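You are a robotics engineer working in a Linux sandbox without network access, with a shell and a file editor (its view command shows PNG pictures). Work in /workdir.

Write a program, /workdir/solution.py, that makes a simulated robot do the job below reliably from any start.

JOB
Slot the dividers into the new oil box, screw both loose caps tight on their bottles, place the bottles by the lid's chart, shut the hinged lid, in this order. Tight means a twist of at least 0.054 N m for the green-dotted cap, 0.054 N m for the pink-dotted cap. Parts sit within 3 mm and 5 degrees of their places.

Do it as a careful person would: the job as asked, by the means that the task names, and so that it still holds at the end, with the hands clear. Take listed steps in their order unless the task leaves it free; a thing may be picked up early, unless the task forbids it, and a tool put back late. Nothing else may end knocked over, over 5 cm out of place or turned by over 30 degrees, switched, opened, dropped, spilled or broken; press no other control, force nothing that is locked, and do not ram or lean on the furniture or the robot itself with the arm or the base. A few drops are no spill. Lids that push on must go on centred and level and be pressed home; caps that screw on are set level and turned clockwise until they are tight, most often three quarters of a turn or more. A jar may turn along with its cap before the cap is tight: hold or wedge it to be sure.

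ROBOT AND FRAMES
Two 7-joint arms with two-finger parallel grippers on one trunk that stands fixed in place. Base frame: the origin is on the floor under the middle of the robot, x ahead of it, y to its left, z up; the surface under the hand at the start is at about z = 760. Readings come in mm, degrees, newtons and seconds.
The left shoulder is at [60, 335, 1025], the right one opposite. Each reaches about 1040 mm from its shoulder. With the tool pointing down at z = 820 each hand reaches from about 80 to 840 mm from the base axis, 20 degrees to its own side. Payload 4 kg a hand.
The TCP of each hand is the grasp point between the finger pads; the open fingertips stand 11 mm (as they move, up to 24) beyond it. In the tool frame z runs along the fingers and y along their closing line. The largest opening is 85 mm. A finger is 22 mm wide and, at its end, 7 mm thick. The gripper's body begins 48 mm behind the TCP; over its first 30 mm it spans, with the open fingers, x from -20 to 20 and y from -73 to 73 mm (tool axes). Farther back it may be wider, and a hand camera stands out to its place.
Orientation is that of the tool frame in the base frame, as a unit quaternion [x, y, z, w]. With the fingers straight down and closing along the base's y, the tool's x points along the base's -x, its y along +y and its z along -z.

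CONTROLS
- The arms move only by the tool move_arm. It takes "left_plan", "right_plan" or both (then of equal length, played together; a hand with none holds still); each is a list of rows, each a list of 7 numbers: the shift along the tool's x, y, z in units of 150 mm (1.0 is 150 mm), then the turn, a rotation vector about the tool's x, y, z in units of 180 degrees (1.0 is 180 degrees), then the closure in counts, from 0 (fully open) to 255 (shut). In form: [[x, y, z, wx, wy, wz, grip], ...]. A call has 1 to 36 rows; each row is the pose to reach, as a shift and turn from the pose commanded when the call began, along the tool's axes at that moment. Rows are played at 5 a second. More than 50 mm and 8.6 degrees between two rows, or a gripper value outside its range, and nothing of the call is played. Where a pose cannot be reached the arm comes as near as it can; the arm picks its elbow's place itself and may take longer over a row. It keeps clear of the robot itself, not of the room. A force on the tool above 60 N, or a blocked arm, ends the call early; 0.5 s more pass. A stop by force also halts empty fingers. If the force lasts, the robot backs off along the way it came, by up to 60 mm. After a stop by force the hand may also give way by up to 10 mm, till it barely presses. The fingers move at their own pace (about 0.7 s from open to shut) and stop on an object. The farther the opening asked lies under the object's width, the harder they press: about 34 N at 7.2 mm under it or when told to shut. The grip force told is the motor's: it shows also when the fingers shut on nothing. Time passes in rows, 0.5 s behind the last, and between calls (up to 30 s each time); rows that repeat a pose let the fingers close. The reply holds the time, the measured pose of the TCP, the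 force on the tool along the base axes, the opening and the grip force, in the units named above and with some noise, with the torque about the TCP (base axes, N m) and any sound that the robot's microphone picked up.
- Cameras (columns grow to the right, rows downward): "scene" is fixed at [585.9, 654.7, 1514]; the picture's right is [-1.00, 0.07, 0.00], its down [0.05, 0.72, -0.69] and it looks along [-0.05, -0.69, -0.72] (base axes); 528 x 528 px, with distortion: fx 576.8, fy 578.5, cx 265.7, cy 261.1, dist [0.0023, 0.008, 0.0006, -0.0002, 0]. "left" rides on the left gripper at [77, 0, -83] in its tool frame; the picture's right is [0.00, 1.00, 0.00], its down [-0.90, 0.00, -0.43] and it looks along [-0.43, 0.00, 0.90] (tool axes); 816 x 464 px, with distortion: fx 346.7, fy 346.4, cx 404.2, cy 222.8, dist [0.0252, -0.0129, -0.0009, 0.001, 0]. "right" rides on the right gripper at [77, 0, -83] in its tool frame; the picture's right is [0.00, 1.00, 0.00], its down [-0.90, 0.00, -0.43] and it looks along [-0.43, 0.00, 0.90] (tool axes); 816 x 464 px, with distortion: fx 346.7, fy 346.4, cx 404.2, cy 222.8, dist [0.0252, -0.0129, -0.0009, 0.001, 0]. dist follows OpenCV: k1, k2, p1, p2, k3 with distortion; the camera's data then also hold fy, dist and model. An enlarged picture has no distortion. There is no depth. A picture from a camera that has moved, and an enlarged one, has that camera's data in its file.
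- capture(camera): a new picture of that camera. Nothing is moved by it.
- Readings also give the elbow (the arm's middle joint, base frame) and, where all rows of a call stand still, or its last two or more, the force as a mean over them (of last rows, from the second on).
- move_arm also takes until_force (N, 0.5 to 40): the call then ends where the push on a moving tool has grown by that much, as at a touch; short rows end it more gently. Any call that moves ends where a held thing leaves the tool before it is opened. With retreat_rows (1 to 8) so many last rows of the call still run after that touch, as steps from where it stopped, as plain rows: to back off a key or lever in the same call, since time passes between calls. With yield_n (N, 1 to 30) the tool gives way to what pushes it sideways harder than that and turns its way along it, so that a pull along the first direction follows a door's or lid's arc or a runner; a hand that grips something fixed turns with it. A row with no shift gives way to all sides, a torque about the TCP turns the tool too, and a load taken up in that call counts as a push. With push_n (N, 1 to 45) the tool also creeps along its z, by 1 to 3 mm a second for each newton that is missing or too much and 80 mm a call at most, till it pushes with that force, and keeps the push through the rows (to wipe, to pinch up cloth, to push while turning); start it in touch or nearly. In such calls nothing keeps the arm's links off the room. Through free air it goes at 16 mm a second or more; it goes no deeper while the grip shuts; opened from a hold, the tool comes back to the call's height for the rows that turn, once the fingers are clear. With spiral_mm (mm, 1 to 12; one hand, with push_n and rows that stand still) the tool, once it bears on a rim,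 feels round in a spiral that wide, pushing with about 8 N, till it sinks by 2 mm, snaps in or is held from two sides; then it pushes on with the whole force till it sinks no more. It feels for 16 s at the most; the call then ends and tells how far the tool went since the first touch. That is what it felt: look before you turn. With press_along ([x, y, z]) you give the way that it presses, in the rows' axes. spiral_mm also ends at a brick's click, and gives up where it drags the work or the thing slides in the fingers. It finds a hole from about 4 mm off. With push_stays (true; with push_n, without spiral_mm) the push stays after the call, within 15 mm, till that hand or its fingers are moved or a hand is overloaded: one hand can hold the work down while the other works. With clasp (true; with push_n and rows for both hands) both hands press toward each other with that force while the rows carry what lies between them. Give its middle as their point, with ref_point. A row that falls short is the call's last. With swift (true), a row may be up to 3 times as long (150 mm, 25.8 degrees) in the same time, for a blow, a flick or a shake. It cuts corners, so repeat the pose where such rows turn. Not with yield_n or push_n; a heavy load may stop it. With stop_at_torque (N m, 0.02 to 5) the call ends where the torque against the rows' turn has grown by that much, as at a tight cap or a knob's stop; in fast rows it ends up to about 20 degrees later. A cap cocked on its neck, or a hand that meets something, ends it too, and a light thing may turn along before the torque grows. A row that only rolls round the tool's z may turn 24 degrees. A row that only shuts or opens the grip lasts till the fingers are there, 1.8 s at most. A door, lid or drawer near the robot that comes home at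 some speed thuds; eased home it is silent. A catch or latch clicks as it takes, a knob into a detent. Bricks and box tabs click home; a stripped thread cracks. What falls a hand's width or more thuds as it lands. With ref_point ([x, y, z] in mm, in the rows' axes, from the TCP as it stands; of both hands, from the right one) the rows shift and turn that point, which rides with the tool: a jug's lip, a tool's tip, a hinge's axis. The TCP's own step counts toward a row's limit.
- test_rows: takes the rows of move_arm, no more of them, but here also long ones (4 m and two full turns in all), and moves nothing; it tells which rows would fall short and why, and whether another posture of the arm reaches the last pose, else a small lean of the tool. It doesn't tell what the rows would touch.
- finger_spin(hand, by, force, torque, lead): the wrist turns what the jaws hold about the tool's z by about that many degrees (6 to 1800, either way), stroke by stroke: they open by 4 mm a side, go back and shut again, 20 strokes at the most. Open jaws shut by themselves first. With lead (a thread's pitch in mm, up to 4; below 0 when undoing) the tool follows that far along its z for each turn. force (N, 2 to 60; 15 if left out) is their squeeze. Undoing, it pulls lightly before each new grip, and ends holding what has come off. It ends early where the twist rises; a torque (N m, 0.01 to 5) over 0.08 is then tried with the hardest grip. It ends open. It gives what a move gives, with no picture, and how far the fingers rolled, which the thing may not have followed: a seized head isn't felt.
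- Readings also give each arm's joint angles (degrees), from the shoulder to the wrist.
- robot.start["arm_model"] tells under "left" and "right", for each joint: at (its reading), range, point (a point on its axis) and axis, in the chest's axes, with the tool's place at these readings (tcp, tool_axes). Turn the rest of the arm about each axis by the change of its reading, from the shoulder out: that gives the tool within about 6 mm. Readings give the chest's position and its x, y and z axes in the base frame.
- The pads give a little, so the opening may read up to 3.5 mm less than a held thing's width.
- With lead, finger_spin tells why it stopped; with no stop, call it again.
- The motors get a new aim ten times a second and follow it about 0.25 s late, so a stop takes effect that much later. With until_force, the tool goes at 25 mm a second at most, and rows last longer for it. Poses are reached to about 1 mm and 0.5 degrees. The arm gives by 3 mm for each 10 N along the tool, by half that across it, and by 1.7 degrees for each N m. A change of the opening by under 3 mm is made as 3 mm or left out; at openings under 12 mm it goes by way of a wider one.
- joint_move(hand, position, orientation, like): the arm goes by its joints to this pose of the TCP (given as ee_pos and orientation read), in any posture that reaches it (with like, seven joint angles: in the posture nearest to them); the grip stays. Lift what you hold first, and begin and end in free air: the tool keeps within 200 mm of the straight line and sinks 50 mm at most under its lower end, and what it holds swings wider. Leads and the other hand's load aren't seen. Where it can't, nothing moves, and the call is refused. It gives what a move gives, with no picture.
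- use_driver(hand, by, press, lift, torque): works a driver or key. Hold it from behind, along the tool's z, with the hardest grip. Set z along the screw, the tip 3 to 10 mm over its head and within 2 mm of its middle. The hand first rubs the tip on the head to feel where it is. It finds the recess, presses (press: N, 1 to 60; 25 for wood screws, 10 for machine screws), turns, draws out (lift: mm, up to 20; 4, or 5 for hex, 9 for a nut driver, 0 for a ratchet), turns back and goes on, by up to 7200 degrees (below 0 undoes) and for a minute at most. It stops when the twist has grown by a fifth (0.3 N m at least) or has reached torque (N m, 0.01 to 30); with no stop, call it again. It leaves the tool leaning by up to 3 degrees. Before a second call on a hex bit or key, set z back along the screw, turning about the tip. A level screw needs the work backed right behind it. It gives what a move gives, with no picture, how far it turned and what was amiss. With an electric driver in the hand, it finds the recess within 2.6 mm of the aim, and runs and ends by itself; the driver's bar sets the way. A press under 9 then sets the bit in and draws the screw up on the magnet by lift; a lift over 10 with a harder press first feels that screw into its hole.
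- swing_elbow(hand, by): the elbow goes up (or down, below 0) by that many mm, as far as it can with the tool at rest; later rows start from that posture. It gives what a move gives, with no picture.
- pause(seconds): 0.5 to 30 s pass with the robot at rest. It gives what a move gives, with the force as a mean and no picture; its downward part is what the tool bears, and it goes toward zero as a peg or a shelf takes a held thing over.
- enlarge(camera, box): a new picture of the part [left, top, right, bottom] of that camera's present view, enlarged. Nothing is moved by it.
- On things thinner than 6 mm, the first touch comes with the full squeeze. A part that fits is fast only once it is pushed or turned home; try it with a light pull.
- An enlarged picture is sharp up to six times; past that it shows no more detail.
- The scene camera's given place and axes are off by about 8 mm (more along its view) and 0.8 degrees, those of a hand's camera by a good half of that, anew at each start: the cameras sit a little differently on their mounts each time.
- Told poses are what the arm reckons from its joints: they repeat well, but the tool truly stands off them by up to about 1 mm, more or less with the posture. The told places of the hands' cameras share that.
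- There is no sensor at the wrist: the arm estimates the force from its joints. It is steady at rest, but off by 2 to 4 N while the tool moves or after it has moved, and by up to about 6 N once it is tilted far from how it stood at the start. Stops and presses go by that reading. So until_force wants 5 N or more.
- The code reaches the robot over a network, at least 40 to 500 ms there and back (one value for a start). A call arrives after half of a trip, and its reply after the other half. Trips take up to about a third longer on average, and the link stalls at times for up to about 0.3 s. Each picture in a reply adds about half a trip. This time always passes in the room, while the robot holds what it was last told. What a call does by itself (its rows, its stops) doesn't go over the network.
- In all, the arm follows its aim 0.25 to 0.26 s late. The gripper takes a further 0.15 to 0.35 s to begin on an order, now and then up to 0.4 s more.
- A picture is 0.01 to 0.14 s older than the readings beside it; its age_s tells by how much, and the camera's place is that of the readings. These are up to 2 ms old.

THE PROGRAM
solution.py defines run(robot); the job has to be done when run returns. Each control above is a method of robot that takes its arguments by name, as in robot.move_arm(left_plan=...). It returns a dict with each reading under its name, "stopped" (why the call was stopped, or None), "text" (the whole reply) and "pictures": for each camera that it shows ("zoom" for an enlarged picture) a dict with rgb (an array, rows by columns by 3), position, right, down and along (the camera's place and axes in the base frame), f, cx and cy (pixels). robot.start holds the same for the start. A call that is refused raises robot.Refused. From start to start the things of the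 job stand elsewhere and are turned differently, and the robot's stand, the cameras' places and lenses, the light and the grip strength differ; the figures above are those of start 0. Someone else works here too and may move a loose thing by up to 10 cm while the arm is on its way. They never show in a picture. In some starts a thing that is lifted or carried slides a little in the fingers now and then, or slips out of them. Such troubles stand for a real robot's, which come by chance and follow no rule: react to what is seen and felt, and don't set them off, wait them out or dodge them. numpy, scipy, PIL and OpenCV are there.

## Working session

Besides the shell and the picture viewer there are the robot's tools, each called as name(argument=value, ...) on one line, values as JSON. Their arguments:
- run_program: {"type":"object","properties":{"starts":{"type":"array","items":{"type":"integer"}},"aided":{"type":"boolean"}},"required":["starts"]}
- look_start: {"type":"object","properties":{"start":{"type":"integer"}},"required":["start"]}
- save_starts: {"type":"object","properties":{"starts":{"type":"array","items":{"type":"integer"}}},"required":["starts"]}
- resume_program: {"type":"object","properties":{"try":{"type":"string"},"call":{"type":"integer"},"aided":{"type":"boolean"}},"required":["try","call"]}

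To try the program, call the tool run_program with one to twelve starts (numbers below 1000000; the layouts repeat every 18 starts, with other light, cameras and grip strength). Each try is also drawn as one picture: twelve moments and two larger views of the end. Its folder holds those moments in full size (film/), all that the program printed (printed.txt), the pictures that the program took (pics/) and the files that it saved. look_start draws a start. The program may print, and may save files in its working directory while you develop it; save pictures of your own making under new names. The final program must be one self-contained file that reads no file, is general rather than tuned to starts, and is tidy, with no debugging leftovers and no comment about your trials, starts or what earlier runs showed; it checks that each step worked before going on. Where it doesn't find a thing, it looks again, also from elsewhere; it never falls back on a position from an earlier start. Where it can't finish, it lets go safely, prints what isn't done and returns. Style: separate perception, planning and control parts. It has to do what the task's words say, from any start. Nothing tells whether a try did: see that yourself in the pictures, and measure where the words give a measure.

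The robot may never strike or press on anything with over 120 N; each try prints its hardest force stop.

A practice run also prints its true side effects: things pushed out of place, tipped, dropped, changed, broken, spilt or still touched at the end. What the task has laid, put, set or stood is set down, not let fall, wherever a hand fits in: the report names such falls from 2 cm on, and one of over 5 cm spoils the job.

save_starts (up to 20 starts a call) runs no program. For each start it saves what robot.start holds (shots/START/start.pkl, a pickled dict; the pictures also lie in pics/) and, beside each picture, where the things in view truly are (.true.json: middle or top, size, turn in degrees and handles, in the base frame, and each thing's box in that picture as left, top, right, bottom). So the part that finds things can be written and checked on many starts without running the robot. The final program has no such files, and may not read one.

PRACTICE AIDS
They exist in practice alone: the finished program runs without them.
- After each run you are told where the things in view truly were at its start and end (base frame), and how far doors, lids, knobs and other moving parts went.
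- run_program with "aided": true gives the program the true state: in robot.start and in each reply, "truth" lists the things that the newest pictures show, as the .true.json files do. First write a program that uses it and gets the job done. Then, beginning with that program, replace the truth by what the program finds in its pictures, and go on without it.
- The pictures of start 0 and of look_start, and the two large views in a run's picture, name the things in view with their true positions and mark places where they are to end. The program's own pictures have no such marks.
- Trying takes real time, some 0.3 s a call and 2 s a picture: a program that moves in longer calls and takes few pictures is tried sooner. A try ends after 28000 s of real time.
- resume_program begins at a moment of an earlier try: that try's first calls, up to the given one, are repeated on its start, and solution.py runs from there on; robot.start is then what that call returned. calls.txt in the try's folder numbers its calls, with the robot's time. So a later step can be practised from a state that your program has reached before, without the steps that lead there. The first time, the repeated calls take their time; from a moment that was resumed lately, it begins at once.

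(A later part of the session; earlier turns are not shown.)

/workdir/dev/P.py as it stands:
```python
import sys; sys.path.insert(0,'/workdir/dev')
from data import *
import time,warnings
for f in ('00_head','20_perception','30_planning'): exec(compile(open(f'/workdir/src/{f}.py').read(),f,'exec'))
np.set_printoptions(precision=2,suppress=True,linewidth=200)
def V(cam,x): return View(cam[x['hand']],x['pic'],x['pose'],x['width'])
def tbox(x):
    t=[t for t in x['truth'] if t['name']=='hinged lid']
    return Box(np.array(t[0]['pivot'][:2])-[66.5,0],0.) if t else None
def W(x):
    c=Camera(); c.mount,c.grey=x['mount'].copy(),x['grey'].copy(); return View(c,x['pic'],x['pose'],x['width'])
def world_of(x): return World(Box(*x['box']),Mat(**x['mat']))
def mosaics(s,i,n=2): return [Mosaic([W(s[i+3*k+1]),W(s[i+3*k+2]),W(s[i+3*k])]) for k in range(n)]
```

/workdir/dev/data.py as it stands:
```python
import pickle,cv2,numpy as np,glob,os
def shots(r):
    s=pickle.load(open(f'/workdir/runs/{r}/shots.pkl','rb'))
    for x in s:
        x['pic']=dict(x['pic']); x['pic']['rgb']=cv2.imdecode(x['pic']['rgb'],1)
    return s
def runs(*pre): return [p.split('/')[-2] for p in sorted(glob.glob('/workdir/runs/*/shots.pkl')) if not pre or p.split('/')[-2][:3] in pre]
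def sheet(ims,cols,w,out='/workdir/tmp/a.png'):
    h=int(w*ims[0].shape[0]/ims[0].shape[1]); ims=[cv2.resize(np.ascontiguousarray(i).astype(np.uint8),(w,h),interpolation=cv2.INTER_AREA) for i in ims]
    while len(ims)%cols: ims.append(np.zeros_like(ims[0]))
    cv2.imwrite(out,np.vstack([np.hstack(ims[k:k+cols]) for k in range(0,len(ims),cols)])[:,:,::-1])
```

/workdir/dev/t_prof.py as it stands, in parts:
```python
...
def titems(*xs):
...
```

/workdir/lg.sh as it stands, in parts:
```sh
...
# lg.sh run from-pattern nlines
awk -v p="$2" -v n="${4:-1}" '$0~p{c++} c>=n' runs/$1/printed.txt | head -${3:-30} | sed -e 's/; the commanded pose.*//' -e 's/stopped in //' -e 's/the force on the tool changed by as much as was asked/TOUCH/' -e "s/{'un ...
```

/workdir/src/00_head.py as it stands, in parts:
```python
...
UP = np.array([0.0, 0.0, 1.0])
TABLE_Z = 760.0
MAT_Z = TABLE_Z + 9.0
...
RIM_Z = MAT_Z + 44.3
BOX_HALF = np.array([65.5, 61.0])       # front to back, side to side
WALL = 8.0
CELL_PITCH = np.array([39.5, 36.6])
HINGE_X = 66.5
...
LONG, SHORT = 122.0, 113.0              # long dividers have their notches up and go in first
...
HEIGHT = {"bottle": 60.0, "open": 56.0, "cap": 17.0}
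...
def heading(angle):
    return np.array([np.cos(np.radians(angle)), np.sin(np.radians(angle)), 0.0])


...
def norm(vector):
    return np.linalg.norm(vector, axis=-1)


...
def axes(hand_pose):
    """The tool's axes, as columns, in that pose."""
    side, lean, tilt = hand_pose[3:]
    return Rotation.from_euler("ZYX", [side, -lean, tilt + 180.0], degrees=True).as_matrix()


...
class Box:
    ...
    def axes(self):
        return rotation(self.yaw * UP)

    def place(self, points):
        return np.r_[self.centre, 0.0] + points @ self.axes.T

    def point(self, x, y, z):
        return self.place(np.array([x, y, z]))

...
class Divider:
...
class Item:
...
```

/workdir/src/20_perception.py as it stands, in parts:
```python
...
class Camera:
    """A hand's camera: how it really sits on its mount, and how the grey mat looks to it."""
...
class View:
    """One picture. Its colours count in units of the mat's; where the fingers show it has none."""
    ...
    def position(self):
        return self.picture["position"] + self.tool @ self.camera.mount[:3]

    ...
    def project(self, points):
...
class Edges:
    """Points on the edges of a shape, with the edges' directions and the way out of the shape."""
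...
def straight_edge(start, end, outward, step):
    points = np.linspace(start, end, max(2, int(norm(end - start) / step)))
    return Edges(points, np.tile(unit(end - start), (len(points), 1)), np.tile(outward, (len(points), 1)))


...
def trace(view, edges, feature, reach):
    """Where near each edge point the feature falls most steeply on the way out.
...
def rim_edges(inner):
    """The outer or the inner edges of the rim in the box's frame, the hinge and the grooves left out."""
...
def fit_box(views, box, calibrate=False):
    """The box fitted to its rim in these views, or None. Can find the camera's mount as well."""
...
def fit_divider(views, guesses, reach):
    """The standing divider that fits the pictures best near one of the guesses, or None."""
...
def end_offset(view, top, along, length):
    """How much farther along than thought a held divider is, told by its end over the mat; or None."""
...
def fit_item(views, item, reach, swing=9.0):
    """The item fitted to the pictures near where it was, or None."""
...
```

View /workdir/tmp/a.png

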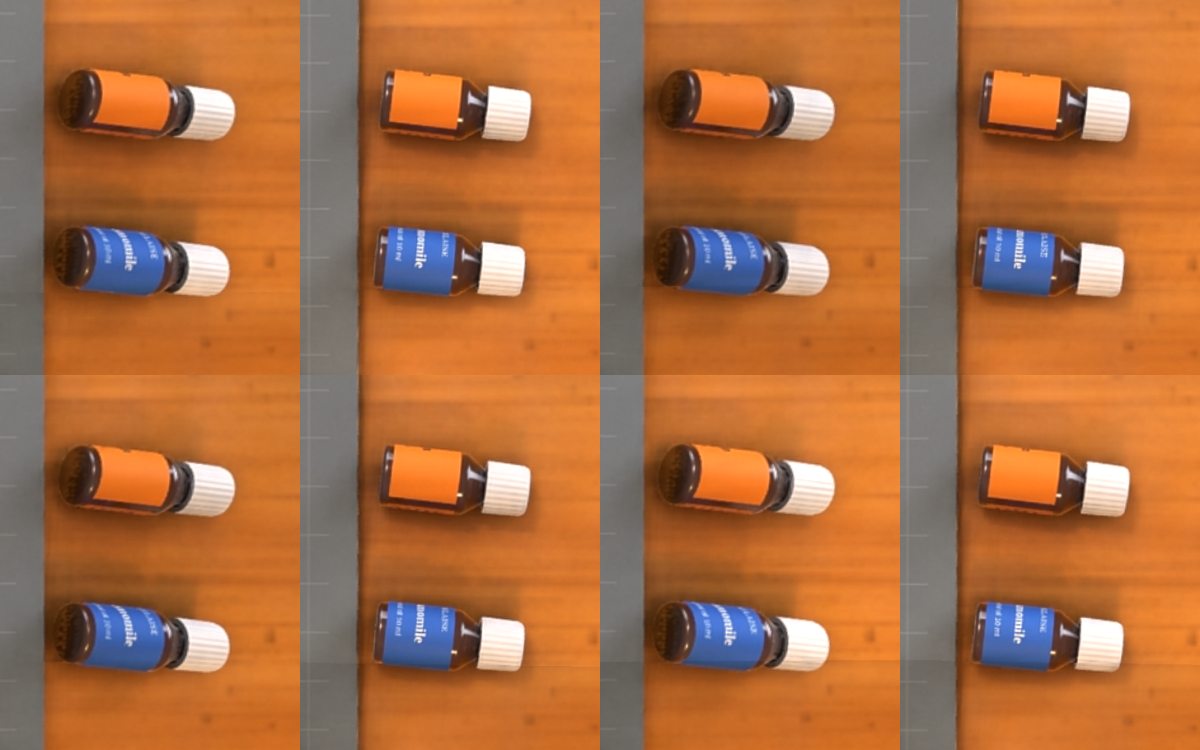

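```bash
cd /workdir && sed -n 137,273p runs/018_start0/printed.txt | sed -e 's/; the commanded pose.*//' -e 's/stopped in //' -e 's/the force on the tool changed by as much as was asked/TOUCH/' -e "s/{'until_force': \([0-9]*\).0}/u\1/" -e 's/ J \[[^]]*\]//' | grep -v "shot\|HELD" | cut -c1-130
```

```text
== insert right div122[609.3, -215.2, 801.0]@90.0
  r 84 move 13  [609.1, -215.4, 856.4] 90 0 -0 F [2.2, 0.0, 0.8] w 23.9 0 t 149.7 
=> fit_divider div122[609.9, -216.5, 801.0]@89.5 0.0s
  r 86 move 1  [609.4, -215.8, 829.9] 90 0 -0 F [2.3, 0.3, 0.0] w 23.9 0 t 151.1 
  r 87 move 4 u6 [609.8, -216.6, 811.5] 90 0 -0 F [2.2, -0.7, 1.6] w 23.9 0 t 152.6 
  r 88 move 1  [609.9, -216.5, 811.8] 89 0 -0 F [3.2, -0.3, 1.9] w 2.8 29 t 153.9 
  r 89 move 4  [610.2, -217.1, 862.5] 89 0 -0 F [2.8, -1.2, 1.4] w 2.8 30 t 155.4 
      TRUE long divider+ [610.0, -216.0, 836.0] -91.0 0
  r 90 move 13  [564.4, -37.3, 877.8] 180 -0 0 F [2.4, -1.1, -0.4] w 2.8 29 t 158.8 
      TRUE long divider+ [563.0, -37.0, 851.0] 0.0 0
=> locate_box box[588.7, -19.7]@0.16 0.0s
=> end_offset 0.16 0.0s
  r 93 move 1  [588.8, -38.6, 877.7] -180 0 0 F [0.3, -0.5, 0.1] w 2.8 28 t 160.5 
      TRUE long divider+ [587.0, -38.0, 851.0] 0.0 0
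  r 94 move 1  [588.9, -37.8, 864.8] -180 -0 0 F [1.5, -0.1, 0.3] w 2.8 29 t 161.6 
      TRUE long divider+ [587.0, -38.0, 838.0] 0.0 0
  r 95 move 8 u5 [588.7, -38.0, 846.7] -180 -0 0 F [2.8, -1.1, 0.9] w 2.8 29 t 163.9 
      TRUE long divider+ [588.0, -38.0, 820.0] 0.0 0
      TRUE hinged lid [701.0, -20.0, 868.0] 108.0 None
  r 96 move 7 u8 [588.7, -38.3, 816.6] -180 0 0 F [1.1, -0.5, 3.3] w 2.8 29 t 166.0 
      TRUE long divider+ [587.0, -38.0, 790.0] 0.0 0
  r 97 move 1  [588.7, -38.0, 815.3] -180 0 0 F [2.0, 0.1, 0.3] w 12.0 0 t 167.7 
  r 98 move 1  [588.7, -37.7, 843.1] -180 -0 0 F [2.6, -0.8, -1.2] w 12.0 0 t 168.6 
  r 99 move 1  [588.9, -38.6, 844.2] -180 -0 0 F [2.6, -1.1, -0.7] w 0.0 28 t 170.0 
  r 100 move 8 u10 [589.2, -38.0, 829.9] -180 -0 0 F [0.9, -0.7, 1.0] w 0.0 24 t 172.7 ["row 8 (right hand): TOUCH
  r 101 move 1  [588.7, -37.8, 859.5] -179 -0 -0 F [2.0, 0.0, 2.1] w 0.0 28 t 173.6 
=> feel_height -0.1
== insert right div113[559.3, -215.2, 801.0]@90.0
  r 102 move 22  [571.0, -149.5, 859.8] 11 -0 0 F [1.5, 0.3, 0.9] w 23.9 0 t 179.0 
  r 103 move 14  [559.0, -215.3, 856.4] -90 -0 0 F [1.2, -0.2, 0.8] w 23.9 0 t 182.6 
=> fit_divider div113[559.0, -213.9, 801.0]@89.5 0.0s
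  r 105 move 1  [558.8, -214.1, 829.0] -90 0 -0 F [1.4, -0.2, 0.5] w 23.9 0 t 183.9 
  r 106 move 4 u6 [559.3, -214.1, 812.1] -90 0 -0 F [0.3, -1.0, 0.9] w 23.9 0 t 185.4 
  r 107 move 1  [559.5, -214.1, 812.5] -90 0 -0 F [0.4, -0.8, 0.9] w 2.8 29 t 186.9 
  r 108 move 4  [559.9, -213.8, 862.9] -90 0 0 F [0.5, -0.3, 1.3] w 2.8 29 t 188.5 
      TRUE short divider [560.0, -215.0, 835.0] -90.0 180
  r 109 move 6  [609.0, -44.6, 877.7] -90 0 -0 F [2.0, -0.2, -1.0] w 2.8 29 t 190.4 
      TRUE short divider [609.0, -46.0, 850.0] -90.0 180
=> locate_box box[587.3, -20.1]@0.00 0.0s
      TRUE short divider [608.0, -46.0, 852.0] -90.0 180
=> end_offset 0.03 0.0s
  r 112 move 2  [607.0, -20.4, 879.7] -90 0 -0 F [2.4, -0.6, -0.7] w 2.8 28 t 193.1 
      TRUE short divider [607.0, -22.0, 852.0] -90.0 180
  r 113 move 1  [606.4, -20.6, 865.2] -90 0 -0 F [0.8, 0.1, -0.8] w 2.8 29 t 194.8 
      TRUE short divider [606.0, -22.0, 838.0] -90.0 180
  r 114 move 8 u5 [607.0, -19.8, 853.9] -90 -0 -0 F [1.3, 1.4, -0.4] w 2.8 29 t 197.0 ["row 8 (right hand): TOUCH
      TRUE long divider [587.0, -2.0, 790.0] 0.0 0
      TRUE short divider [607.0, -21.0, 827.0] -90.0 180
  r 115 move 1  [606.7, -21.4, 875.9] -90 0 -0 F [1.6, 0.0, -1.9] w 2.8 28 t 198.0 
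      TRUE short divider [606.0, -23.0, 849.0] -90.0 180
  r 116 move 2  [606.8, -44.5, 879.5] -90 0 -0 F [1.4, 1.4, 0.0] w 2.8 29 t 199.3 
      TRUE short divider [607.0, -46.0, 852.0] -90.0 180
=> locate_box box[587.0, -20.7]@0.03 0.0s
=> end_offset -0.07 0.0s
  r 119 move 2  [607.3, -19.6, 878.7] -90 0 -0 F [2.2, 0.0, 1.2] w 2.8 29 t 201.2 
      TRUE short divider [607.0, -21.0, 851.0] -90.0 180
  r 120 move 1  [606.8, -20.1, 866.2] -90 0 -0 F [1.0, -0.9, 2.6] w 2.8 29 t 202.1 
      TRUE short divider [607.0, -21.0, 839.0] -90.0 180
  r 121 move 8 u5 [607.1, -19.9, 846.7] -90 0 -0 F [2.1, -1.0, 1.8] w 2.8 29 t 204.4 
      TRUE short divider [607.0, -21.0, 819.0] -90.0 180
  r 122 move 7 u8 [607.0, -20.2, 817.4] -90 -0 -0 F [1.1, -0.6, 3.1] w 2.8 29 t 206.6 
      TRUE short divider [607.0, -21.0, 790.0] -90.0 180
      TRUE long divider+ [587.0, -40.0, 790.0] 0.0 0
  r 123 move 1  [606.8, -20.4, 816.0] -90 -0 -0 F [2.3, -0.7, 1.9] w 12.0 0 t 207.9 
  r 124 move 1  [606.6, -20.1, 844.3] -90 -0 -0 F [0.6, 0.4, -0.1] w 12.0 0 t 208.8 
  r 125 move 1  [606.8, -21.1, 843.9] -90 0 0 F [1.0, 1.0, 0.0] w 0.0 28 t 210.2 
  r 126 move 7 u10 [607.3, -20.4, 830.0] -90 0 0 F [0.7, 0.4, 1.8] w 0.0 24 t 212.6 ["row 7 (right hand): TOUCH
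  r 127 move 1  [606.7, -20.6, 858.9] -90 0 0 F [2.0, 0.9, 0.6] w 0.0 28 t 213.6 
=> feel_height -0.0
== insert right div113[509.6, -215.2, 801.0]@90.0
  r 128 move 6  [508.9, -215.0, 858.4] -90 -0 -0 F [3.2, 0.4, 1.3] w 23.9 0 t 215.8 
=> fit_divider div113[508.9, -213.9, 801.0]@89.5 0.0s
  r 130 move 1  [509.3, -214.2, 829.2] -91 -0 -0 F [2.5, 1.0, 0.9] w 23.9 0 t 217.1 
  r 131 move 4 u6 [508.3, -213.5, 811.6] -91 -0 -0 F [2.1, -0.3, 1.4] w 23.9 0 t 218.6 
  r 132 move 1  [509.3, -213.6, 812.0] -91 -0 0 F [4.8, -0.6, 1.2] w 3.2 29 t 220.0 
  r 133 move 4  [508.1, -213.7, 862.6] -91 -0 0 F [1.4, -0.9, -1.3] w 2.8 29 t 221.5 
      TRUE short divider+ [508.0, -215.0, 836.0] -91.0 180
      TRUE hinged lid [699.0, -21.0, 868.0] 108.0 None
  r 134 move 6  [569.2, -45.6, 877.9] -90 0 0 F [1.2, -2.3, 0.4] w 2.8 29 t 223.4 
      TRUE short divider+ [569.0, -47.0, 851.0] -90.0 180
=> locate_box box[585.5, -21.2]@0.03 0.0s
=> end_offset None 0.0s
  r 137 move 1  [564.5, -20.6, 878.3] -90 0 0 F [0.0, 0.0, 1.4] w 2.8 28 t 225.3 
      TRUE short divider+ [564.0, -22.0, 851.0] -90.0 180
  r 138 move 1  [566.4, -21.3, 864.7] -90 -0 0 F [0.3, 1.0, 3.0] w 2.8 29 t 226.2 
      TRUE short divider+ [566.0, -23.0, 838.0] -90.0 180
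  r 139 move 8 u5 [566.1, -20.3, 846.8] -90 -0 0 F [3.1, 0.9, 3.6] w 2.8 29 t 228.6 
      TRUE short divider+ [566.0, -22.0, 820.0] -90.0 180
  r 140 move 7 u8 [565.8, -21.1, 817.0] -90 0 0 F [0.9, -2.6, 3.5] w 2.8 29 t 230.7 
      TRUE long divider [586.0, -4.0, 790.0] 0.0 0
      TRUE short divider [605.0, -22.0, 790.0] -90.0 180
      TRUE short divider+ [566.0, -23.0, 790.0] -90.0 180
  r 141 move 1  [565.6, -21.2, 815.3] -90 0 0 F [1.6, -1.4, 0.6] w 12.0 0 t 232.0 
  r 142 move 1  [565.0, -20.9, 843.8] -90 0 0 F [-0.4, -1.5, 1.5] w 12.0 0 t 232.9 
  r 143 move 1  [566.2, -22.0, 843.5] -90 0 0 F [0.5, -0.7, 1.8] w 0.0 27 t 234.3 
  r 144 move 7 u10 [566.7, -21.3, 829.7] -90 0 0 F [0.8, 0.8, 2.9] w 0.0 24 t 236.8 ["row 7 (right hand): TOUCH
  r 145 move 1  [566.1, -21.3, 859.2] -90 0 0 F [1.7, -0.3, -0.1] w 0.0 28 t 237.8 
=> feel_height -0.33
  r 146 move 17  [501.0, -460.3, 1049.9] 0 -0 0 F [1.2, 1.4, 0.4] w 0.0 27 t 241.9 
Done: slotting the dividers
```

```bash
cd /workdir/dev && cat > t_e.py <<'E'
from t_items import *
ims=[]
for r in ('018_start0','018_start206'):
    s=shots(r); n=0
    for k,x in enumerate(s):
        if x['tag']=='insert' and x['target'] is not None:
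            v=W(x); t=min([t for t in x['truth'] if 'divider' in t['name']],key=lambda t:norm(np.array(t['centre'])-x['pose'][:3]))
            L=max(t['size']); al=heading(x['pose'][3]); top=np.array(t['centre'])+16*UP
            off=end_offset(v,top,al,LONG if 'long' in t['name'] else SHORT)
            print(r,k,t['size'],t['centre'],x['pose'].round(1),off and round(off,2),(v.position-top-L/2*al).round(1))
            n+=1
            if n in (1,5) or (n==6 and r[-1]=='0'):
                im=x['pic']['rgb'].copy(); ac=np.cross(UP,al)
                for dz,c in ((0,(255,0,0)),(-32,(0,0,255))):
                    P=v.project(np.array([top+a*L/2*al+b*1.5*ac+dz*UP for a,b in ((.5,1),(1,1),(1,-1),(.5,-1))]))
                    cv2.polylines(im,[np.round(P*16).astype(np.int32)],False,c,1,cv2.LINE_AA,4)
                ims.append(im[:,176:640])
sheet(ims[:4],4,380)
E
python t_e.py | cut -c1-170 | head -30
```

```text
018_start0 27 [122.0, 3.0, 32.0] [562.0, -2.0, 851.0] [562.2  -1.2 877.6 180.2   0.    0.2] -0.84 [-20.6  -1.8  94.3]
018_start0 29 [122.0, 3.0, 32.0] [563.0, -1.0, 852.0] [564.3  -1.6 878.4 180.1   0.    0.1] -1.32 [-19.6  -2.5  93.5]
018_start0 32 [122.0, 3.0, 32.0] [563.0, -37.0, 851.0] [564.4 -37.3 877.8 179.7  -0.1   0.1] -1.33 [-19.6  -2.9  93.6]
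018_start0 35 [113.0, 3.0, 32.0] [608.0, -46.0, 852.0] [609.  -44.6 877.7 -90.    0.3  -0.2] -1.09 [  2.5 -24.   94.2]
018_start0 37 [113.0, 3.0, 32.0] [607.0, -45.0, 852.0] [606.8 -44.5 879.5 -90.    0.2  -0.1] -0.74 [  2.3 -24.4  94.5]
018_start0 40 [113.0, 3.0, 32.0] [568.0, -47.0, 851.0] [569.2 -45.6 877.9 -90.3   0.2   0. ] -1.08 [  2.3 -23.6  93.9]
018_start206 21 [122.0, 3.0, 32.0] [562.0, 49.0, 851.0] [563.1  48.5 877.6 179.9  -0.1   0.2] -1.45 [-12.2  -0.1  91.5]
018_start206 23 [122.0, 3.0, 32.0] [564.0, 49.0, 851.0] [564.5  48.2 877.4 180.3  -0.1   0.1] -1.07 [-12.4  -0.3  91.9]
018_start206 35 [122.0, 3.0, 32.0] [563.0, 48.0, 852.0] [563.4  47.8 878.7 180.1  -0.1  -0.1] -0.76 [-12.4  -0.   91.7]
018_start206 37 [122.0, 3.0, 32.0] [562.0, 49.0, 852.0] [563.   48.9 878.6 180.1  -0.   -0. ] -1.4 [-11.7   0.1  91.4]
018_start206 49 [122.0, 3.0, 32.0] [560.0, 48.0, 851.0] [561.1  47.8 877.5 180.3   0.1  -0. ] -0.95 [-11.4  -0.7  91.6]
018_start206 51 [122.0, 3.0, 32.0] [560.0, 47.0, 851.0] [561.8  46.2 877.1 180.3  -0.2   0.3] -1.83 [-10.8  -0.3  91. ]
018_start206 53 [122.0, 3.0, 32.0] [560.0, 46.0, 852.0] [561.   45.6 878.2 180.7  -0.3   0.2] -1.12 [-11.7  -0.4  90.8]
018_start206 55 [122.0, 3.0, 32.0] [559.0, 45.0, 852.0] [561.5  43.7 878.  180.7   0.1  -0.2] -1.36 [-10.8  -0.5  91.2]
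018_start206 57 [122.0, 3.0, 32.0] [560.0, 46.0, 852.0] [561.5  45.8 878.6 180.8   0.1  -0.1] -0.83 [-11.4  -0.7  91.7]
018_start206 69 [122.0, 3.0, 32.0] [558.0, 47.0, 852.0] [559.   46.7 878.4 180.8  -0.2   0.1] -1.07 [-12.7  -0.1  91.1]
018_start206 71 [122.0, 3.0, 32.0] [559.0, 46.0, 852.0] [559.   44.9 879.  180.9  -0.1   0.1] -0.81 [-12.4  -0.9  92.2]
018_start206 73 [122.0, 3.0, 32.0] [558.0, 46.0, 852.0] [559.1  44.7 879.4 180.9  -0.2   0. ] -1.45 [-11.6  -0.8  92.5]
018_start206 75 [122.0, 3.0, 32.0] [557.0, 45.0, 851.0] [557.4  44.9 878.7 181.3  -0.2   0. ] -0.94 [-12.3  -0.5  92.2]
018_start206 77 [122.0, 3.0, 32.0] [558.0, 45.0, 851.0] [558.7  44.8 879.  181.1  -0.1  -0.1] -1.07 [-11.7  -0.1  92.8]
018_start206 89 [122.0, 3.0, 32.0] [556.0, 46.0, 851.0] [557.5  45.2 878.4 181.5  -0.    0. ] -1.23 [-11.7  -0.9  92. ]
018_start206 91 [122.0, 3.0, 32.0] [557.0, 45.0, 852.0] [558.2  44.  878.6 181.4   0.2  -0. ] -1.07 [-11.2  -0.7  91.6]
018_start206 93 [122.0, 3.0, 32.0] [557.0, 44.0, 852.0] [558.2  43.  878.8 181.8   0.3  -0. ] -0.96 [-11.4  -1.   91.9]
018_start206 95 [122.0, 3.0, 32.0] [556.0, 45.0, 851.0] [557.2  44.  877.6 181.3  -0.3   0. ] -1.53 [-11.6  -1.3  91.8]
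018_start206 97 [122.0, 3.0, 32.0] [555.0, 44.0, 852.0] [556.9  43.7 879.1 181.8  -0.1   0. ] -1.79 [-11.1  -0.4  91.8]
018_start206 109 [122.0, 3.0, 32.0] [553.0, 45.0, 851.0] [555.1  45.  878.1 181.5   0.    0.2] -1.8 [-11.    0.1  91.9]
018_start206 111 [122.0, 3.0, 32.0] [555.0, 44.0, 852.0] [557.1  43.9 879.3 181.3  -0.2   0.2] -1.73 [-10.9  -0.5  91.7]
018_start206 113 [122.0, 3.0, 32.0] [554.0, 43.0, 852.0] [555.5  41.8 878.2 181.3  -0.1  -0.1] -1.36 [-11.7  -1.4  91.2]
018_start206 115 [122.0, 3.0, 32.0] [554.0, 43.0, 852.0] [555.5  42.3 879.  181.8  -0.1  -0.1] -1.16 [-11.4  -0.9  91.7]
018_start206 117 [122.0, 3.0, 32.0] [553.0, 42.0, 852.0] [554.6  41.4 879.2 182.1   0.5   0.1] -0.88 [-10.5  -0.3  92.9]
```

View /workdir/tmp/a.png

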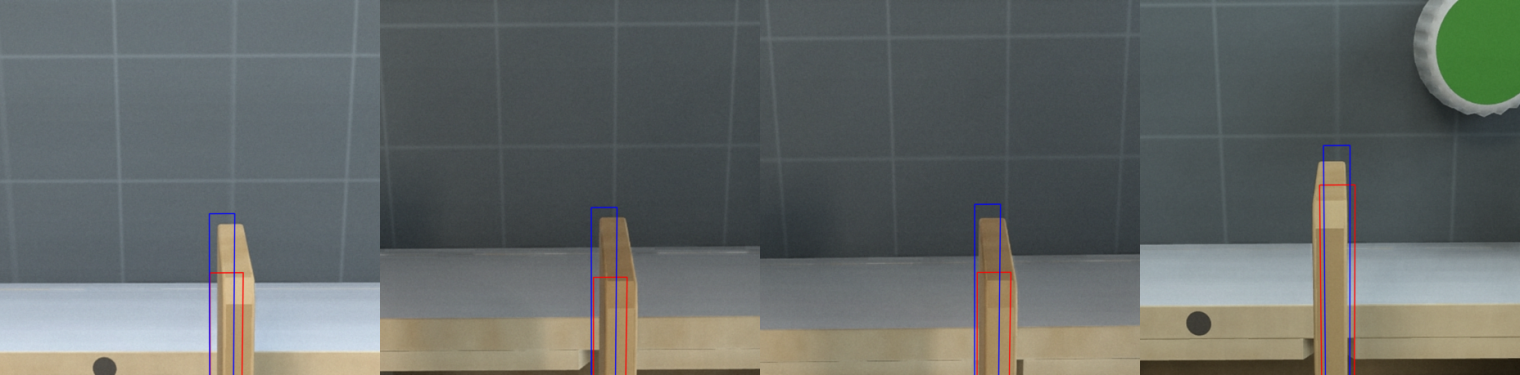

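```bash
cd /workdir/dev && cat > t_e2.py <<'E'
from t_items import *
ims=[]
for r in ('018_start0','018_start206'):
    s=shots(r); n=0
    for k,x in enumerate(s[:30]):
        if (x['tag']=='survey_dividers' and x['target'] is not None) or x['tag']=='take_divider':
            v=W(x); row=[]
            for t in [t for t in x['truth'] if 'divider' in t['name'] and t['centre'][2]==785]:
                L=max(t['size']); top=np.array(t['centre'])+16*UP; o=[]
                for sg in (1,-1):
                    al=sg*heading(t['yaw']); end=top+L/2*al; ac=np.cross(UP,al)
                    e=straight_edge(end-8*UP,end-24*UP,al,1.); 
                    side=np.sign((v.position-end)@ac)*np.sign(-(v.position-end)@al); e.points+=1.5*side*ac
                    f,fall,nn=trace(v,e,woodiness,4.); d=np.sum(nn*(v.position-e.points),1)/(nn@al)
                    f2,fall2,nn2=trace(v,e,warmth,4.); d2=np.sum(nn2*(v.position-e.points),1)/(nn2@al)
                    o.append('%.1f/%.1f'%(np.median(d),np.median(d2)))
                row.append((L,*o))
            print(r,k,x['tag'][:4],v.position.round(),row)
            if x['tag']=='survey_dividers' and len(ims)<2: ims.append(x['pic']['rgb'])
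sheet(ims[:2],2,750)
E
python t_e2.py | cut -c1-220 | head -30
```

```text
018_start0 15 surv [ 494. -194. 1130.] [(122.0, '0.6/0.2', '0.3/-0.1'), (113.0, '0.9/0.3', '0.2/-0.2'), (122.0, '0.7/0.3', '0.3/-0.2'), (113.0, '3.6/0.8', '0.6/-0.4')]
018_start0 17 surv [ 657. -212. 1131.] [(122.0, '171.5/48.2', '175.9/46.1'), (113.0, '0.2/-0.2', '-0.7/-1.0'), (122.0, '-0.2/-0.8', '-1.2/-1.7'), (113.0, '0.2/-0.1', '-0.7/-0.9')]
018_start0 19 take [ 656. -134.  940.] [(122.0, '57.6/12.7', '1.2/-0.7'), (113.0, '1.7/1.0', '-1.4/-1.6'), (122.0, '-12.2/-12.2', '-1.4/-1.7'), (113.0, '1.6/1.1', '-1.5/-1.5')]
018_start0 21 surv [ 495. -194. 1128.] [(122.0, '0.8/0.5', '-0.2/-0.6'), (113.0, '1.0/0.4', '0.0/-0.3'), (122.0, '0.7/0.4', '0.1/-0.3'), (113.0, '3.5/1.1', '0.6/-0.3')]
018_start0 23 surv [ 656. -213. 1131.] [(122.0, '69.1/30.4', '53.5/19.0'), (113.0, '-0.1/-0.5', '-0.7/-0.9'), (122.0, '-0.5/-1.3', '-1.3/-5.1'), (113.0, '-0.1/-0.3', '-0.6/-0.8')]
018_start0 25 take [ 656. -134.  940.] [(122.0, '9.2/-14.1', '1.5/-0.3'), (113.0, '1.8/1.1', '-1.4/-1.5'), (122.0, '-12.4/-12.4', '-1.4/-1.7'), (113.0, '1.6/1.2', '-1.4/-1.4')]
018_start206 15 surv [ 495. -146. 1127.] [(122.0, '0.8/0.5', '-0.3/-0.7'), (113.0, '0.8/0.3', '-0.4/-0.7'), (122.0, '0.8/0.4', '-0.3/-0.7'), (113.0, '0.8/-0.5', '-0.7/-1.3')]
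018_start206 17 surv [ 660. -172. 1126.] [(122.0, '-95.7/-111.4', '-111.8/-123.5'), (113.0, '-0.3/-0.6', '0.0/-0.1'), (122.0, '-0.4/-0.7', '0.1/-0.3'), (113.0, '-0.4/-0.5', '0.1/0.1')]
018_start206 19 take [660. -92. 939.] [(122.0, '-195.2/-204.5', '0.6/1.3'), (113.0, '-6.4/-6.4', '-1.4/-1.4'), (122.0, '-10.9/-10.9', '-1.2/-1.4'), (113.0, '0.8/0.6', '-1.5/-1.5')]
018_start206 25 surv [ 495. -145. 1126.] [(113.0, '1.0/0.4', '0.0/-0.2'), (122.0, '0.7/0.4', '0.0/-0.3'), (113.0, '2.8/1.5', '0.5/-0.1')]
018_start206 27 surv [ 660. -171. 1126.] [(113.0, '-0.4/-0.6', '0.1/-0.1'), (122.0, '-0.6/-0.9', '-0.1/-0.4'), (113.0, '-0.5/-0.7', '0.2/0.1')]
018_start206 29 surv [ 578.  -72. 1128.] [(113.0, '-0.7/-4.7', '0.4/0.1'), (122.0, '3.1/2.1', '0.0/-0.5'), (113.0, '-0.6/-0.8', '-0.1/-0.1')]
```

View /workdir/tmp/a.png

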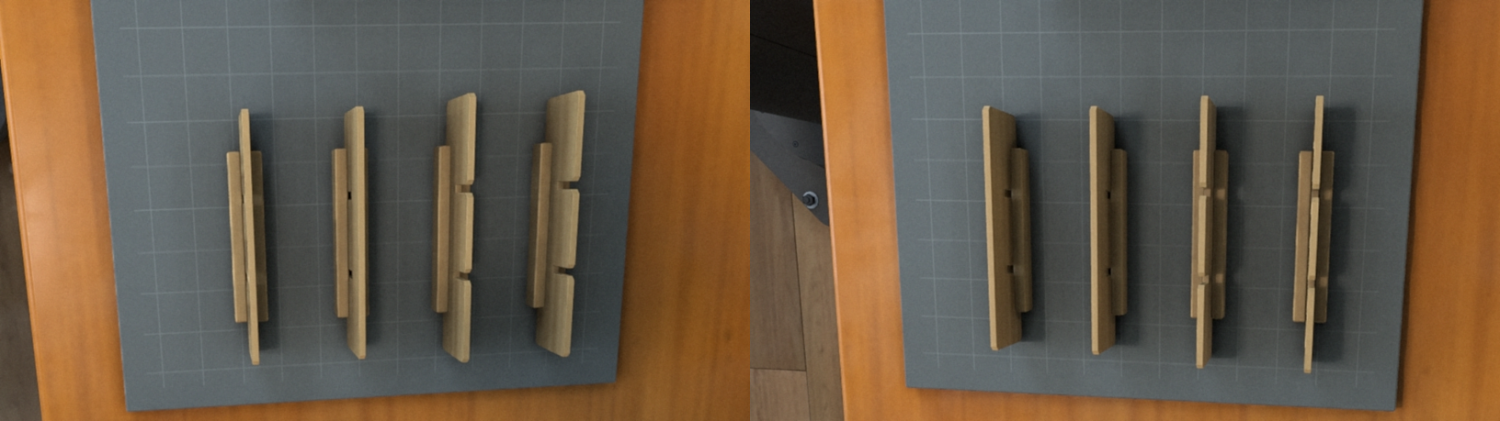

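```bash
cd /workdir/dev && cat > t_e3.py <<'E'
from t_items import *
def resid(v,box):
    out=[]
    for inner in (False,True):
        rim=rim_edges(inner); e=Edges(box.place(rim.points),rim.along@box.axes.T,rim.outward@box.axes.T)
        f,fall,nn=trace(v,e,whiteness if inner else warmth,3.)
        for name,d in (('F',[-1,0,0]),('B',[1,0,0]),('L',[0,1,0]),('R',[0,-1,0])):
            d=np.array(d,float); sel=(rim.outward@d*(-1 if inner else 1)>.9)&(fall>(.08 if inner else .25))
            ax=np.abs(d)@box.axes.T
            if sel.sum()>3:
                q=np.sum(nn[sel]*(v.position-e.points[sel]),1)/(nn[sel]@ax); out.append('%s%s %.1f(%d)'%(name,'i' if inner else 'o',np.median(q),sel.sum()))
    return out
if __name__=='__main__':
  for r,ks in (('018_start0',[1,2,3,4,5,6,14,26,28,31]),('018_start206',[1,2,3,4,5,6,14,20,22])):
    s=shots(r); box=tbox(s[1]); cam=s[14]
    for k in ks:
        x=dict(s[k],mount=cam['mount'],grey=cam['grey']); v=W(x); print(r[-3:],k,x['tag'][:5],(v.position-box.point(0,0,RIM_Z)).round(),x['pose'][3:].round(),*resid(v,box))
    print(cam['mount'])
  x=s[20]; im=x['pic']['rgb'].copy(); sheet([im],1,1224)
E
python t_e3.py | cut -c1-220 | head -30
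```

```text
rt0 1 calib [-128.  -65.  244.] [171.   0.   0.] Fo -0.0(33) Lo -0.0(35) Ro -1.0(35) Fi 0.1(20) Bi -2.3(7) Li -0.0(23) Ri -0.9(23)
rt0 2 calib [-99. 115. 243.] [171.  -0.   0.] Fo 0.1(33) Lo 1.5(35) Ro 0.2(35) Fi 0.1(20) Bi -0.9(12) Li 1.4(23) Ri 0.3(23)
rt0 3 calib [  9.  48. 198.] [81. 15. -0.] Fo 0.2(33) Lo 0.1(35) Ro -0.6(35) Fi 0.3(20) Bi -1.8(17) Li -0.1(23) Ri -0.7(23)
rt0 4 calib [ 79.  59. 326.] [-9. 15. -0.] Fo 0.1(33) Lo 1.0(35) Ro -0.1(35) Fi 0.2(20) Bi 0.9(20) Li 0.8(23) Ri -0.1(23)
rt0 5 calib [-76. -80. 198.] [-99.  -0.   0.] Fo -1.0(33) Lo 0.7(29) Ro -0.1(35) Fi -1.0(20) Bi -3.2(7) Li 0.7(22) Ri -0.0(23)
rt0 6 calib [ -10. -134.  157.] [-99. -14.  19.] Fo 0.5(33) Lo 0.3(26) Ro -0.1(35) Fi 0.5(20) Bi 0.2(8) Li 0.2(19) Ri -0.1(23)
rt0 14 look_ [-66.  51. 322.] [141.  12.   0.] Fo -1.3(33) Lo 1.0(35) Ro -0.5(35) Fi -0.8(20) Bi -0.3(16) Li 0.6(23) Ri -0.3(23)
rt0 26 inser [-109.   16.  148.] [180.   0.   0.] Fo -0.0(31) Lo 0.9(23) Ro 0.3(26) Fi -0.0(20) Li 0.9(15) Ri 0.3(15)
rt0 28 inser [-107.   16.  148.] [180.   0.   0.] Fo 0.2(31) Lo 0.8(24) Ro 0.3(26) Fi 0.3(20) Li 0.8(15) Ri 0.3(16)
rt0 31 inser [-107.  -19.  147.] [180.  -0.   0.] Fo -0.8(32) Lo 0.4(26) Ro 0.1(24) Fi -0.8(20) Li 0.4(16) Ri 0.1(15)
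[ 4.87 -2.18 -0.06  0.68  0.22  0.53]
206 1 calib [-123.  -78.  242.] [175.   0.   0.] Fo -1.6(33) Lo -0.3(35) Ro -1.8(35) Fi -1.6(20) Li -0.4(23) Ri -1.7(23)
206 2 calib [-132.   80.  228.] [175.  -6.  -6.] Fo -1.4(33) Lo 0.7(35) Ro -0.1(34) Fi -1.3(20) Li 0.7(23) Ri -0.1(22)
206 3 calib [  1.  36. 193.] [85. 15.  0.] Fo -1.6(33) Lo -0.2(35) Ro -1.4(35) Fi -1.6(20) Bi -1.5(11) Li -0.3(23) Ri -1.3(23)
206 4 calib [ 59.  56. 323.] [-5. 15.  0.] Fo -1.5(33) Lo 0.1(35) Ro -1.8(35) Fi -1.4(20) Bi 0.0(20) Li -0.1(23) Ri -1.7(23)
206 5 calib [-80. -83. 196.] [-95.   0.  -0.] Fo -2.0(33) Lo -0.1(24) Ro -0.6(35) Fi -2.0(20) Bi -2.7(5) Li -0.0(16) Ri -0.6(23)
206 6 calib [ -10. -132.  157.] [-95. -14.  19.] Fo -1.1(33) Lo 0.4(21) Ro -0.4(35) Fi -1.0(20) Bi -1.4(9) Li 0.4(17) Ri -0.4(23)
206 14 look_ [-96.  20. 312.] [144.   9.  -7.] Fo -2.2(33) Lo 0.9(35) Ro -0.8(35) Fi -2.1(20) Bi -1.4(10) Li 0.6(23) Ri -0.6(23)
206 20 inser [-102.   19.  145.] [180.  -0.   0.] Fo -1.0(32) Lo 0.1(21) Ro -0.8(23) Fi -0.9(20) Li -0.0(15) Ri -0.8(15)
206 22 inser [-100.   18.  145.] [180.  -0.   0.] Fo -1.1(32) Lo -0.1(22) Ro -1.1(23) Fi -1.0(20) Li -0.1(15) Ri -1.1(14)
[-2.97 -0.18  2.2   0.08  0.4   0.29]
```

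View /workdir/tmp/a.png

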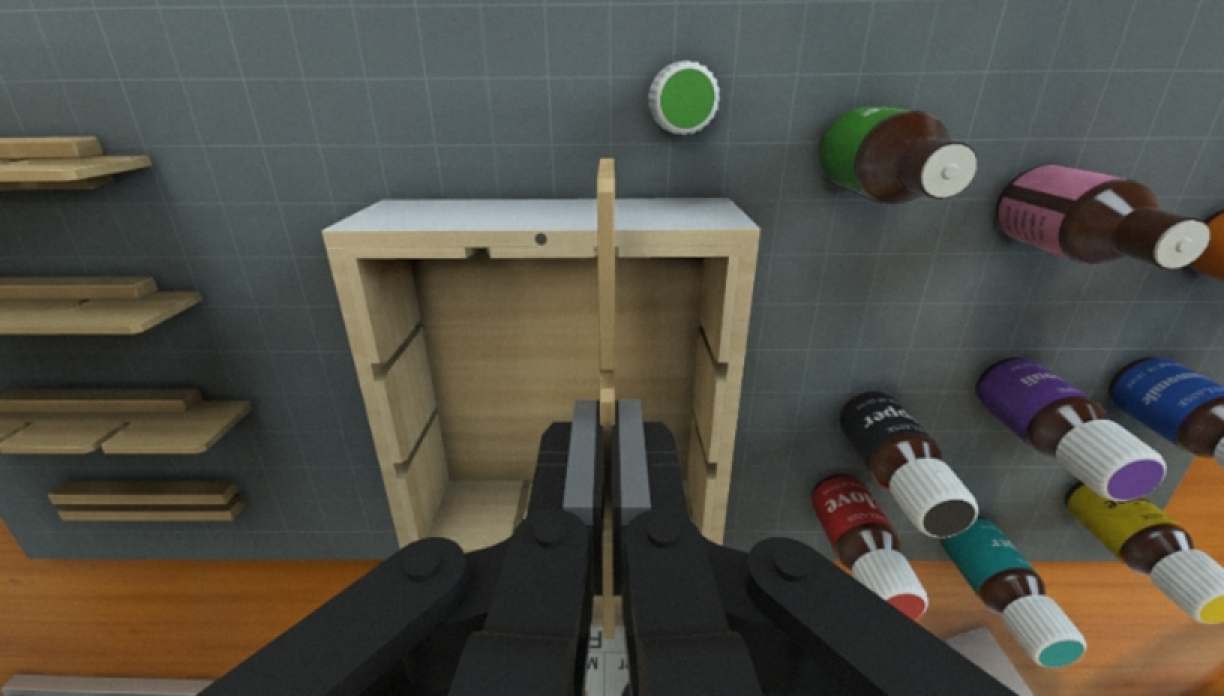

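```bash
cd /workdir/dev && cat > t_cal.py <<'E'
from t_items import *
import P
def recal(s,hand,sel=None):
    xs=[x for x in s if x['tag']=='calibrate' and x['hand']==hand][:6]
    if len(xs)<4: return None
    later=[x for x in s if x['hand']==hand and x['tag'] not in('calibrate','find_box')]
    c=Camera(); c.grey=later[0]['grey'] if later else None
    if c.grey is None: return None
    vs=[View(c,x['pic'],x['pose'],x['width']) for x in xs]
    b=fit_box(vs,Box(*xs[0]['box']),True); return c,b,vs
def close_bias(s,hand,c):
    out=[]
    for x in s:
        if x['hand']!=hand: continue
        v=View(c,x['pic'],x['pose'],x['width']); A=axes(x['pose'])
        if x['tag']=='look_closely' and abs(x['pose'][4])<5:
            T=[t for t in titems(x) if not t[2] and norm((t[1]-x['target'])[:2])<8]
            if T:
                k,cc=T[0][:2]; g=MAT_Z if cc[2]-HEIGHT[k]/2>765 else TABLE_Z
                it=Item(k,np.r_[cc[:2],g],UP); f=fit_item([v],it,6.)
                if f: out.append([*((f.base-it.base)@A)[:2],x['pose'][3]])
        if x['tag']=='take_divider':
            t=min([t for t in x['truth'] if 'divider' in t['name']],key=lambda t:norm(np.array(t['centre'])-x['pose'][:3]))
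            d=Divider(np.r_[t['centre'][:2],801.],t['yaw'],max(t['size'])); f=fit_divider([v],[d],5.)
            if f: out.append([*((f.top-d.top)@A)[:2],x['pose'][3]])
    return np.array(out)
if __name__=='__main__':
  print([t for t in shots('018_start0')[1]['truth'] if 'lid' in t['name']])
  for r in runs('017','018'):
    s=shots(r)[:140]
    if r=='017_start207': continue
    for hand in ('right','left'):
        row=[]
        for half in ((65.5,61),(66,61.5)):
            P.BOX_HALF[:]=half; q=recal(s,hand)
            if not q: continue
            b=close_bias(s,hand,q[0]); row.append('%s %s'%(q[0].mount.round(1),(b[:,:2].mean(0).round(1),len(b)) if len(b) else ''))
        print(r[-6:],hand[0],*row)
E
python t_cal.py | sed 's/array//g' | cut -c1-250
```

```text
[{'name': 'hinged lid', 'centre': [703.0, -20.0, 868.0], 'handles': [[709.0, -20.0, 936.0]], 'moves': 'turns', 'axis': [0.0, 1.0, 0.0], 'pivot': [656.0, -20.0, 813.0], 'now': 108.0, 'shut_open': [0.0, 108.0]}]
art198 r
art198 l
art199 r [-4.9 -1.9  4.1  0.4  0.3  0.2]  [-4.  -2.6  3.4  0.3  0.2  0.2] 
art199 l [-2.4  1.3  5.5 -0.3 -0.4 -0. ] (([-0.2,  0.9]), 4) [-1.8  0.9  4.6 -0.3 -0.5 -0.1] (([-0.3,  0.7]), 4)
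art203 r
art203 l
art206 r [-2.3 -0.2  2.4  0.   0.2  0.4]  [-1.1  0.6  2.2  0.2  0.   0.3] 
art206 l [-8.2 -2.3  6.8 -0.1  0.3 -0.4] (([ 0.5, -0.4]), 6) [-7.3 -2.8  6.1 -0.2  0.1 -0.5] (([ 0.7, -0.6]), 6)
art213 r [ 2.5  5.4 -6.9 -0.4  0.3  0.1]  [ 3.5  5.  -7.8 -0.4  0.2  0. ] 
art213 l [ 6.2 -1.3  8.  -0.1  0.5  0.1] (([1.4, 0.8]), 6) [ 7.1 -1.7  7.2 -0.2  0.4  0.1] (([1.3, 0.6]), 6)
start0 r [ 4.9 -2.2 -0.1  0.7  0.2  0.5] (([-1.4,  0.7]), 4) [ 5.8 -3.  -0.9  0.5  0.1  0.5] (([-0.7,  0.1]), 5)
start0 l [-0.3  1.9  5.7  0.2  0.2  0.2] (([-1.3, -0.6]), 4) [0.4 1.5 4.9 0.1 0.1 0.2] (([-1.3, -0.8]), 4)
art206 r [-3.  -0.2  2.2  0.1  0.4  0.3] (([-1.4, -0.6]), 6) [-1.7  0.5  1.8  0.2  0.2  0.3] (([-0.8, -0.2]), 6)
art206 l [-7.6 -1.9  7.1 -0.1  0.1 -0.3]  [-6.7 -2.4  6.2 -0.2  0.  -0.3] 
```

```bash
cd /workdir && sed -i 's/BOX_HALF = np.array(\[65.5, 61.0\])/BOX_HALF = np.array([66.0, 61.5])/; s/CELL_PITCH = np.array(\[39.5, 36.6\])/CELL_PITCH = np.array([39.6, 36.6])/' src/00_head.py && cd dev && cat > t_e4.py <<'E'
from t_cal import *
for r in ('018_start0','018_start206'):
    s=shots(r); c,b,_=recal(s,'right'); E=[];B=[]
    for k,x in enumerate(s):
        if x['tag']=='insert' and x['target'] is not None:
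            v=View(c,x['pic'],x['pose'],x['width']); t=min([t for t in x['truth'] if 'divider' in t['name']],key=lambda t:norm(np.array(t['centre'])-x['pose'][:3]))
            L=max(t['size']); al=heading(x['pose'][3]); top=np.array(t['centre'])+16*UP
            off=end_offset(v,top,al,L); y=s[k-1]; bb=fit_box([View(c,y['pic'],y['pose'],y['width'])],Box(*x['box']))
            tb=[t for t in y['truth'] if 'lid' in t['name']]
            if off is None or not tb: continue
            tc=np.array(tb[0]['pivot'])-66.5*heading(bb.yaw)
            E.append(off); B.append((np.r_[bb.centre,0]-tc)@al)
    print(r,np.round(E,1)[:8],np.round(B,1)[:8],np.mean(E),np.mean(B))
E
python t_e4.py
```

```text
018_start0 [-0.2 -0.7 -0.7 -0.5 -0.1 -0.6] [-0.  -0.3  0.7 -0.   0.6  0.1] -0.47247287963551926 0.1564814527963413
018_start206 [-0.7 -0.3  0.  -0.6 -0.2 -1.1 -0.3 -0.6] [ 1.   0.2  0.3  0.2  0.6  0.5 -0.1  0.3] -0.45067447051616866 0.29873061388067845
```

```bash
cd /workdir && sed -n 306p runs/018_start0/printed.txt | cut -c130-700; grep -h "^  l.*until_force" runs/018_start0/printed.txt | grep -v "w 3[0-9].[0-9] 0\|w 2[0-9].[0-9] 0"| sed -e 's/; the commanded pose.*//' -e 's/stopped in //' -e 's/the force on the tool changed by as much as was asked/TOUCH/' -e "s/{'until_force': \([0-9]*\).0}/u\1/" -e 's/ J \[[^]]*\]//' | cut -c1-150; grep -h -o '\["[^]]*\]\|\['"'"'[^]]*\]$' runs/01[58]*/printed.txt | sed 's/[0-9.]\+/N/g' | sort | uniq -c | sort -rn | cut -c1-330 | head -12
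```

```text
  l 165 move 5 u6 [539.8, 160.7, 849.7] 135 -0 -0 F [0.0, -1.2, -1.1] w 20.0 34 t 268.5 ["row 4 (left hand): TOUCH
  l 168 move 10 u6 [492.9, 185.1, 841.1] -15 -0 -0 F [-1.1, -0.7, -1.1] w 20.0 34 t 275.9 ["row 2 (left hand): TOUCH
  l 201 move 4 u6 [490.1, 185.9, 837.4] -15 -0 0 F [-0.4, 0.1, -1.4] w 20.0 33 t 382.0 ["row 4 (left hand): TOUCH
  l 225 move 4 u6 [475.4, 76.4, 795.5] 45 -0 -0 F [-1.0, -1.7, 2.6] w 20.5 34 t 425.5 
  l 342 move 4 u6 [492.5, 187.4, 836.7] -15 0 0 F [-0.7, -1.6, -0.4] w 20.0 33 t 625.7 ["row 4 (left hand): TOUCH
  l 365 move 4 u6 [526.2, 206.7, 835.9] 20 58 0 F [1.4, -1.4, -1.1] w 20.0 33 t 665.5 ["row 4 (left hand): TOUCH
  l 427 move 4 u6 [602.9, 239.2, 836.1] -120 58 0 F [-1.4, -0.8, 1.5] w 19.6 34 t 785.4 ["row 4 (left hand): TOUCH
  l 462 move 4 u6 [594.3, 226.7, 837.1] -15 0 0 F [-1.3, -0.2, 0.3] w 20.5 34 t 858.6 
  l 495 move 4 u6 [538.9, 211.7, 836.4] -15 0 -0 F [-0.8, -1.4, -0.7] w 20.0 34 t 925.4 ["row 4 (left hand): TOUCH
  l 529 move 4 u6 [657.8, 222.1, 836.6] -15 -0 -0 F [-0.5, -0.7, -0.6] w 20.0 34 t 995.6 ["row 4 (left hand): TOUCH
  l 551 move 4 u6 [458.9, 62.6, 795.8] 41 68 -0 F [0.5, -0.9, -2.1] w 19.6 34 t 1030.3 ["row 4 (left hand): TOUCH
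  l 575 move 5 u6 [539.2, 108.0, 850.0] 130 -0 -0 F [-0.6, -2.0, -1.7] w 20.5 34 t 1068.7 ["row 4 (left hand): TOUCH
  l 578 move 10 u6 [470.0, 74.4, 794.5] -15 0 0 F [-0.1, -0.7, 1.8] w 20.5 34 t 1077.7 
  l 600 move 5 u6 [539.3, 107.2, 850.6] 130 -0 -0 F [0.0, -1.6, -0.9] w 20.5 34 t 1114.6 ["row 4 (left hand): TOUCH
  l 603 move 10 u6 [468.8, 76.0, 794.8] -16 -0 0 F [-1.4, -0.8, -0.2] w 20.5 34 t 1123.7 ["row 10 (left hand): TOUCH
     53 ["stopped in row N (left hand): the force on the tool changed by as much as was asked; the commanded pose now lies on the row's line, as far along as the tool got"]
     43 ["stopped in row N (right hand): the force on the tool changed by as much as was asked; the commanded pose now lies on the row's line, as far along as the tool got"]
     11 ['fingers rolled: N', 'strokes: N', 'stopped: the twist at the wrist rose to the torque asked for']
      2 ['stopped in row N (left hand): the held thing left the tool; the commanded pose is now the measured one']
      2 ['heard: click']
      1 ['stopped in row N (right hand): the held thing left the tool; the commanded pose is now the measured one']
      1 ['fingers rolled: N', 'strokes: N']
      1 ["refused"]
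```

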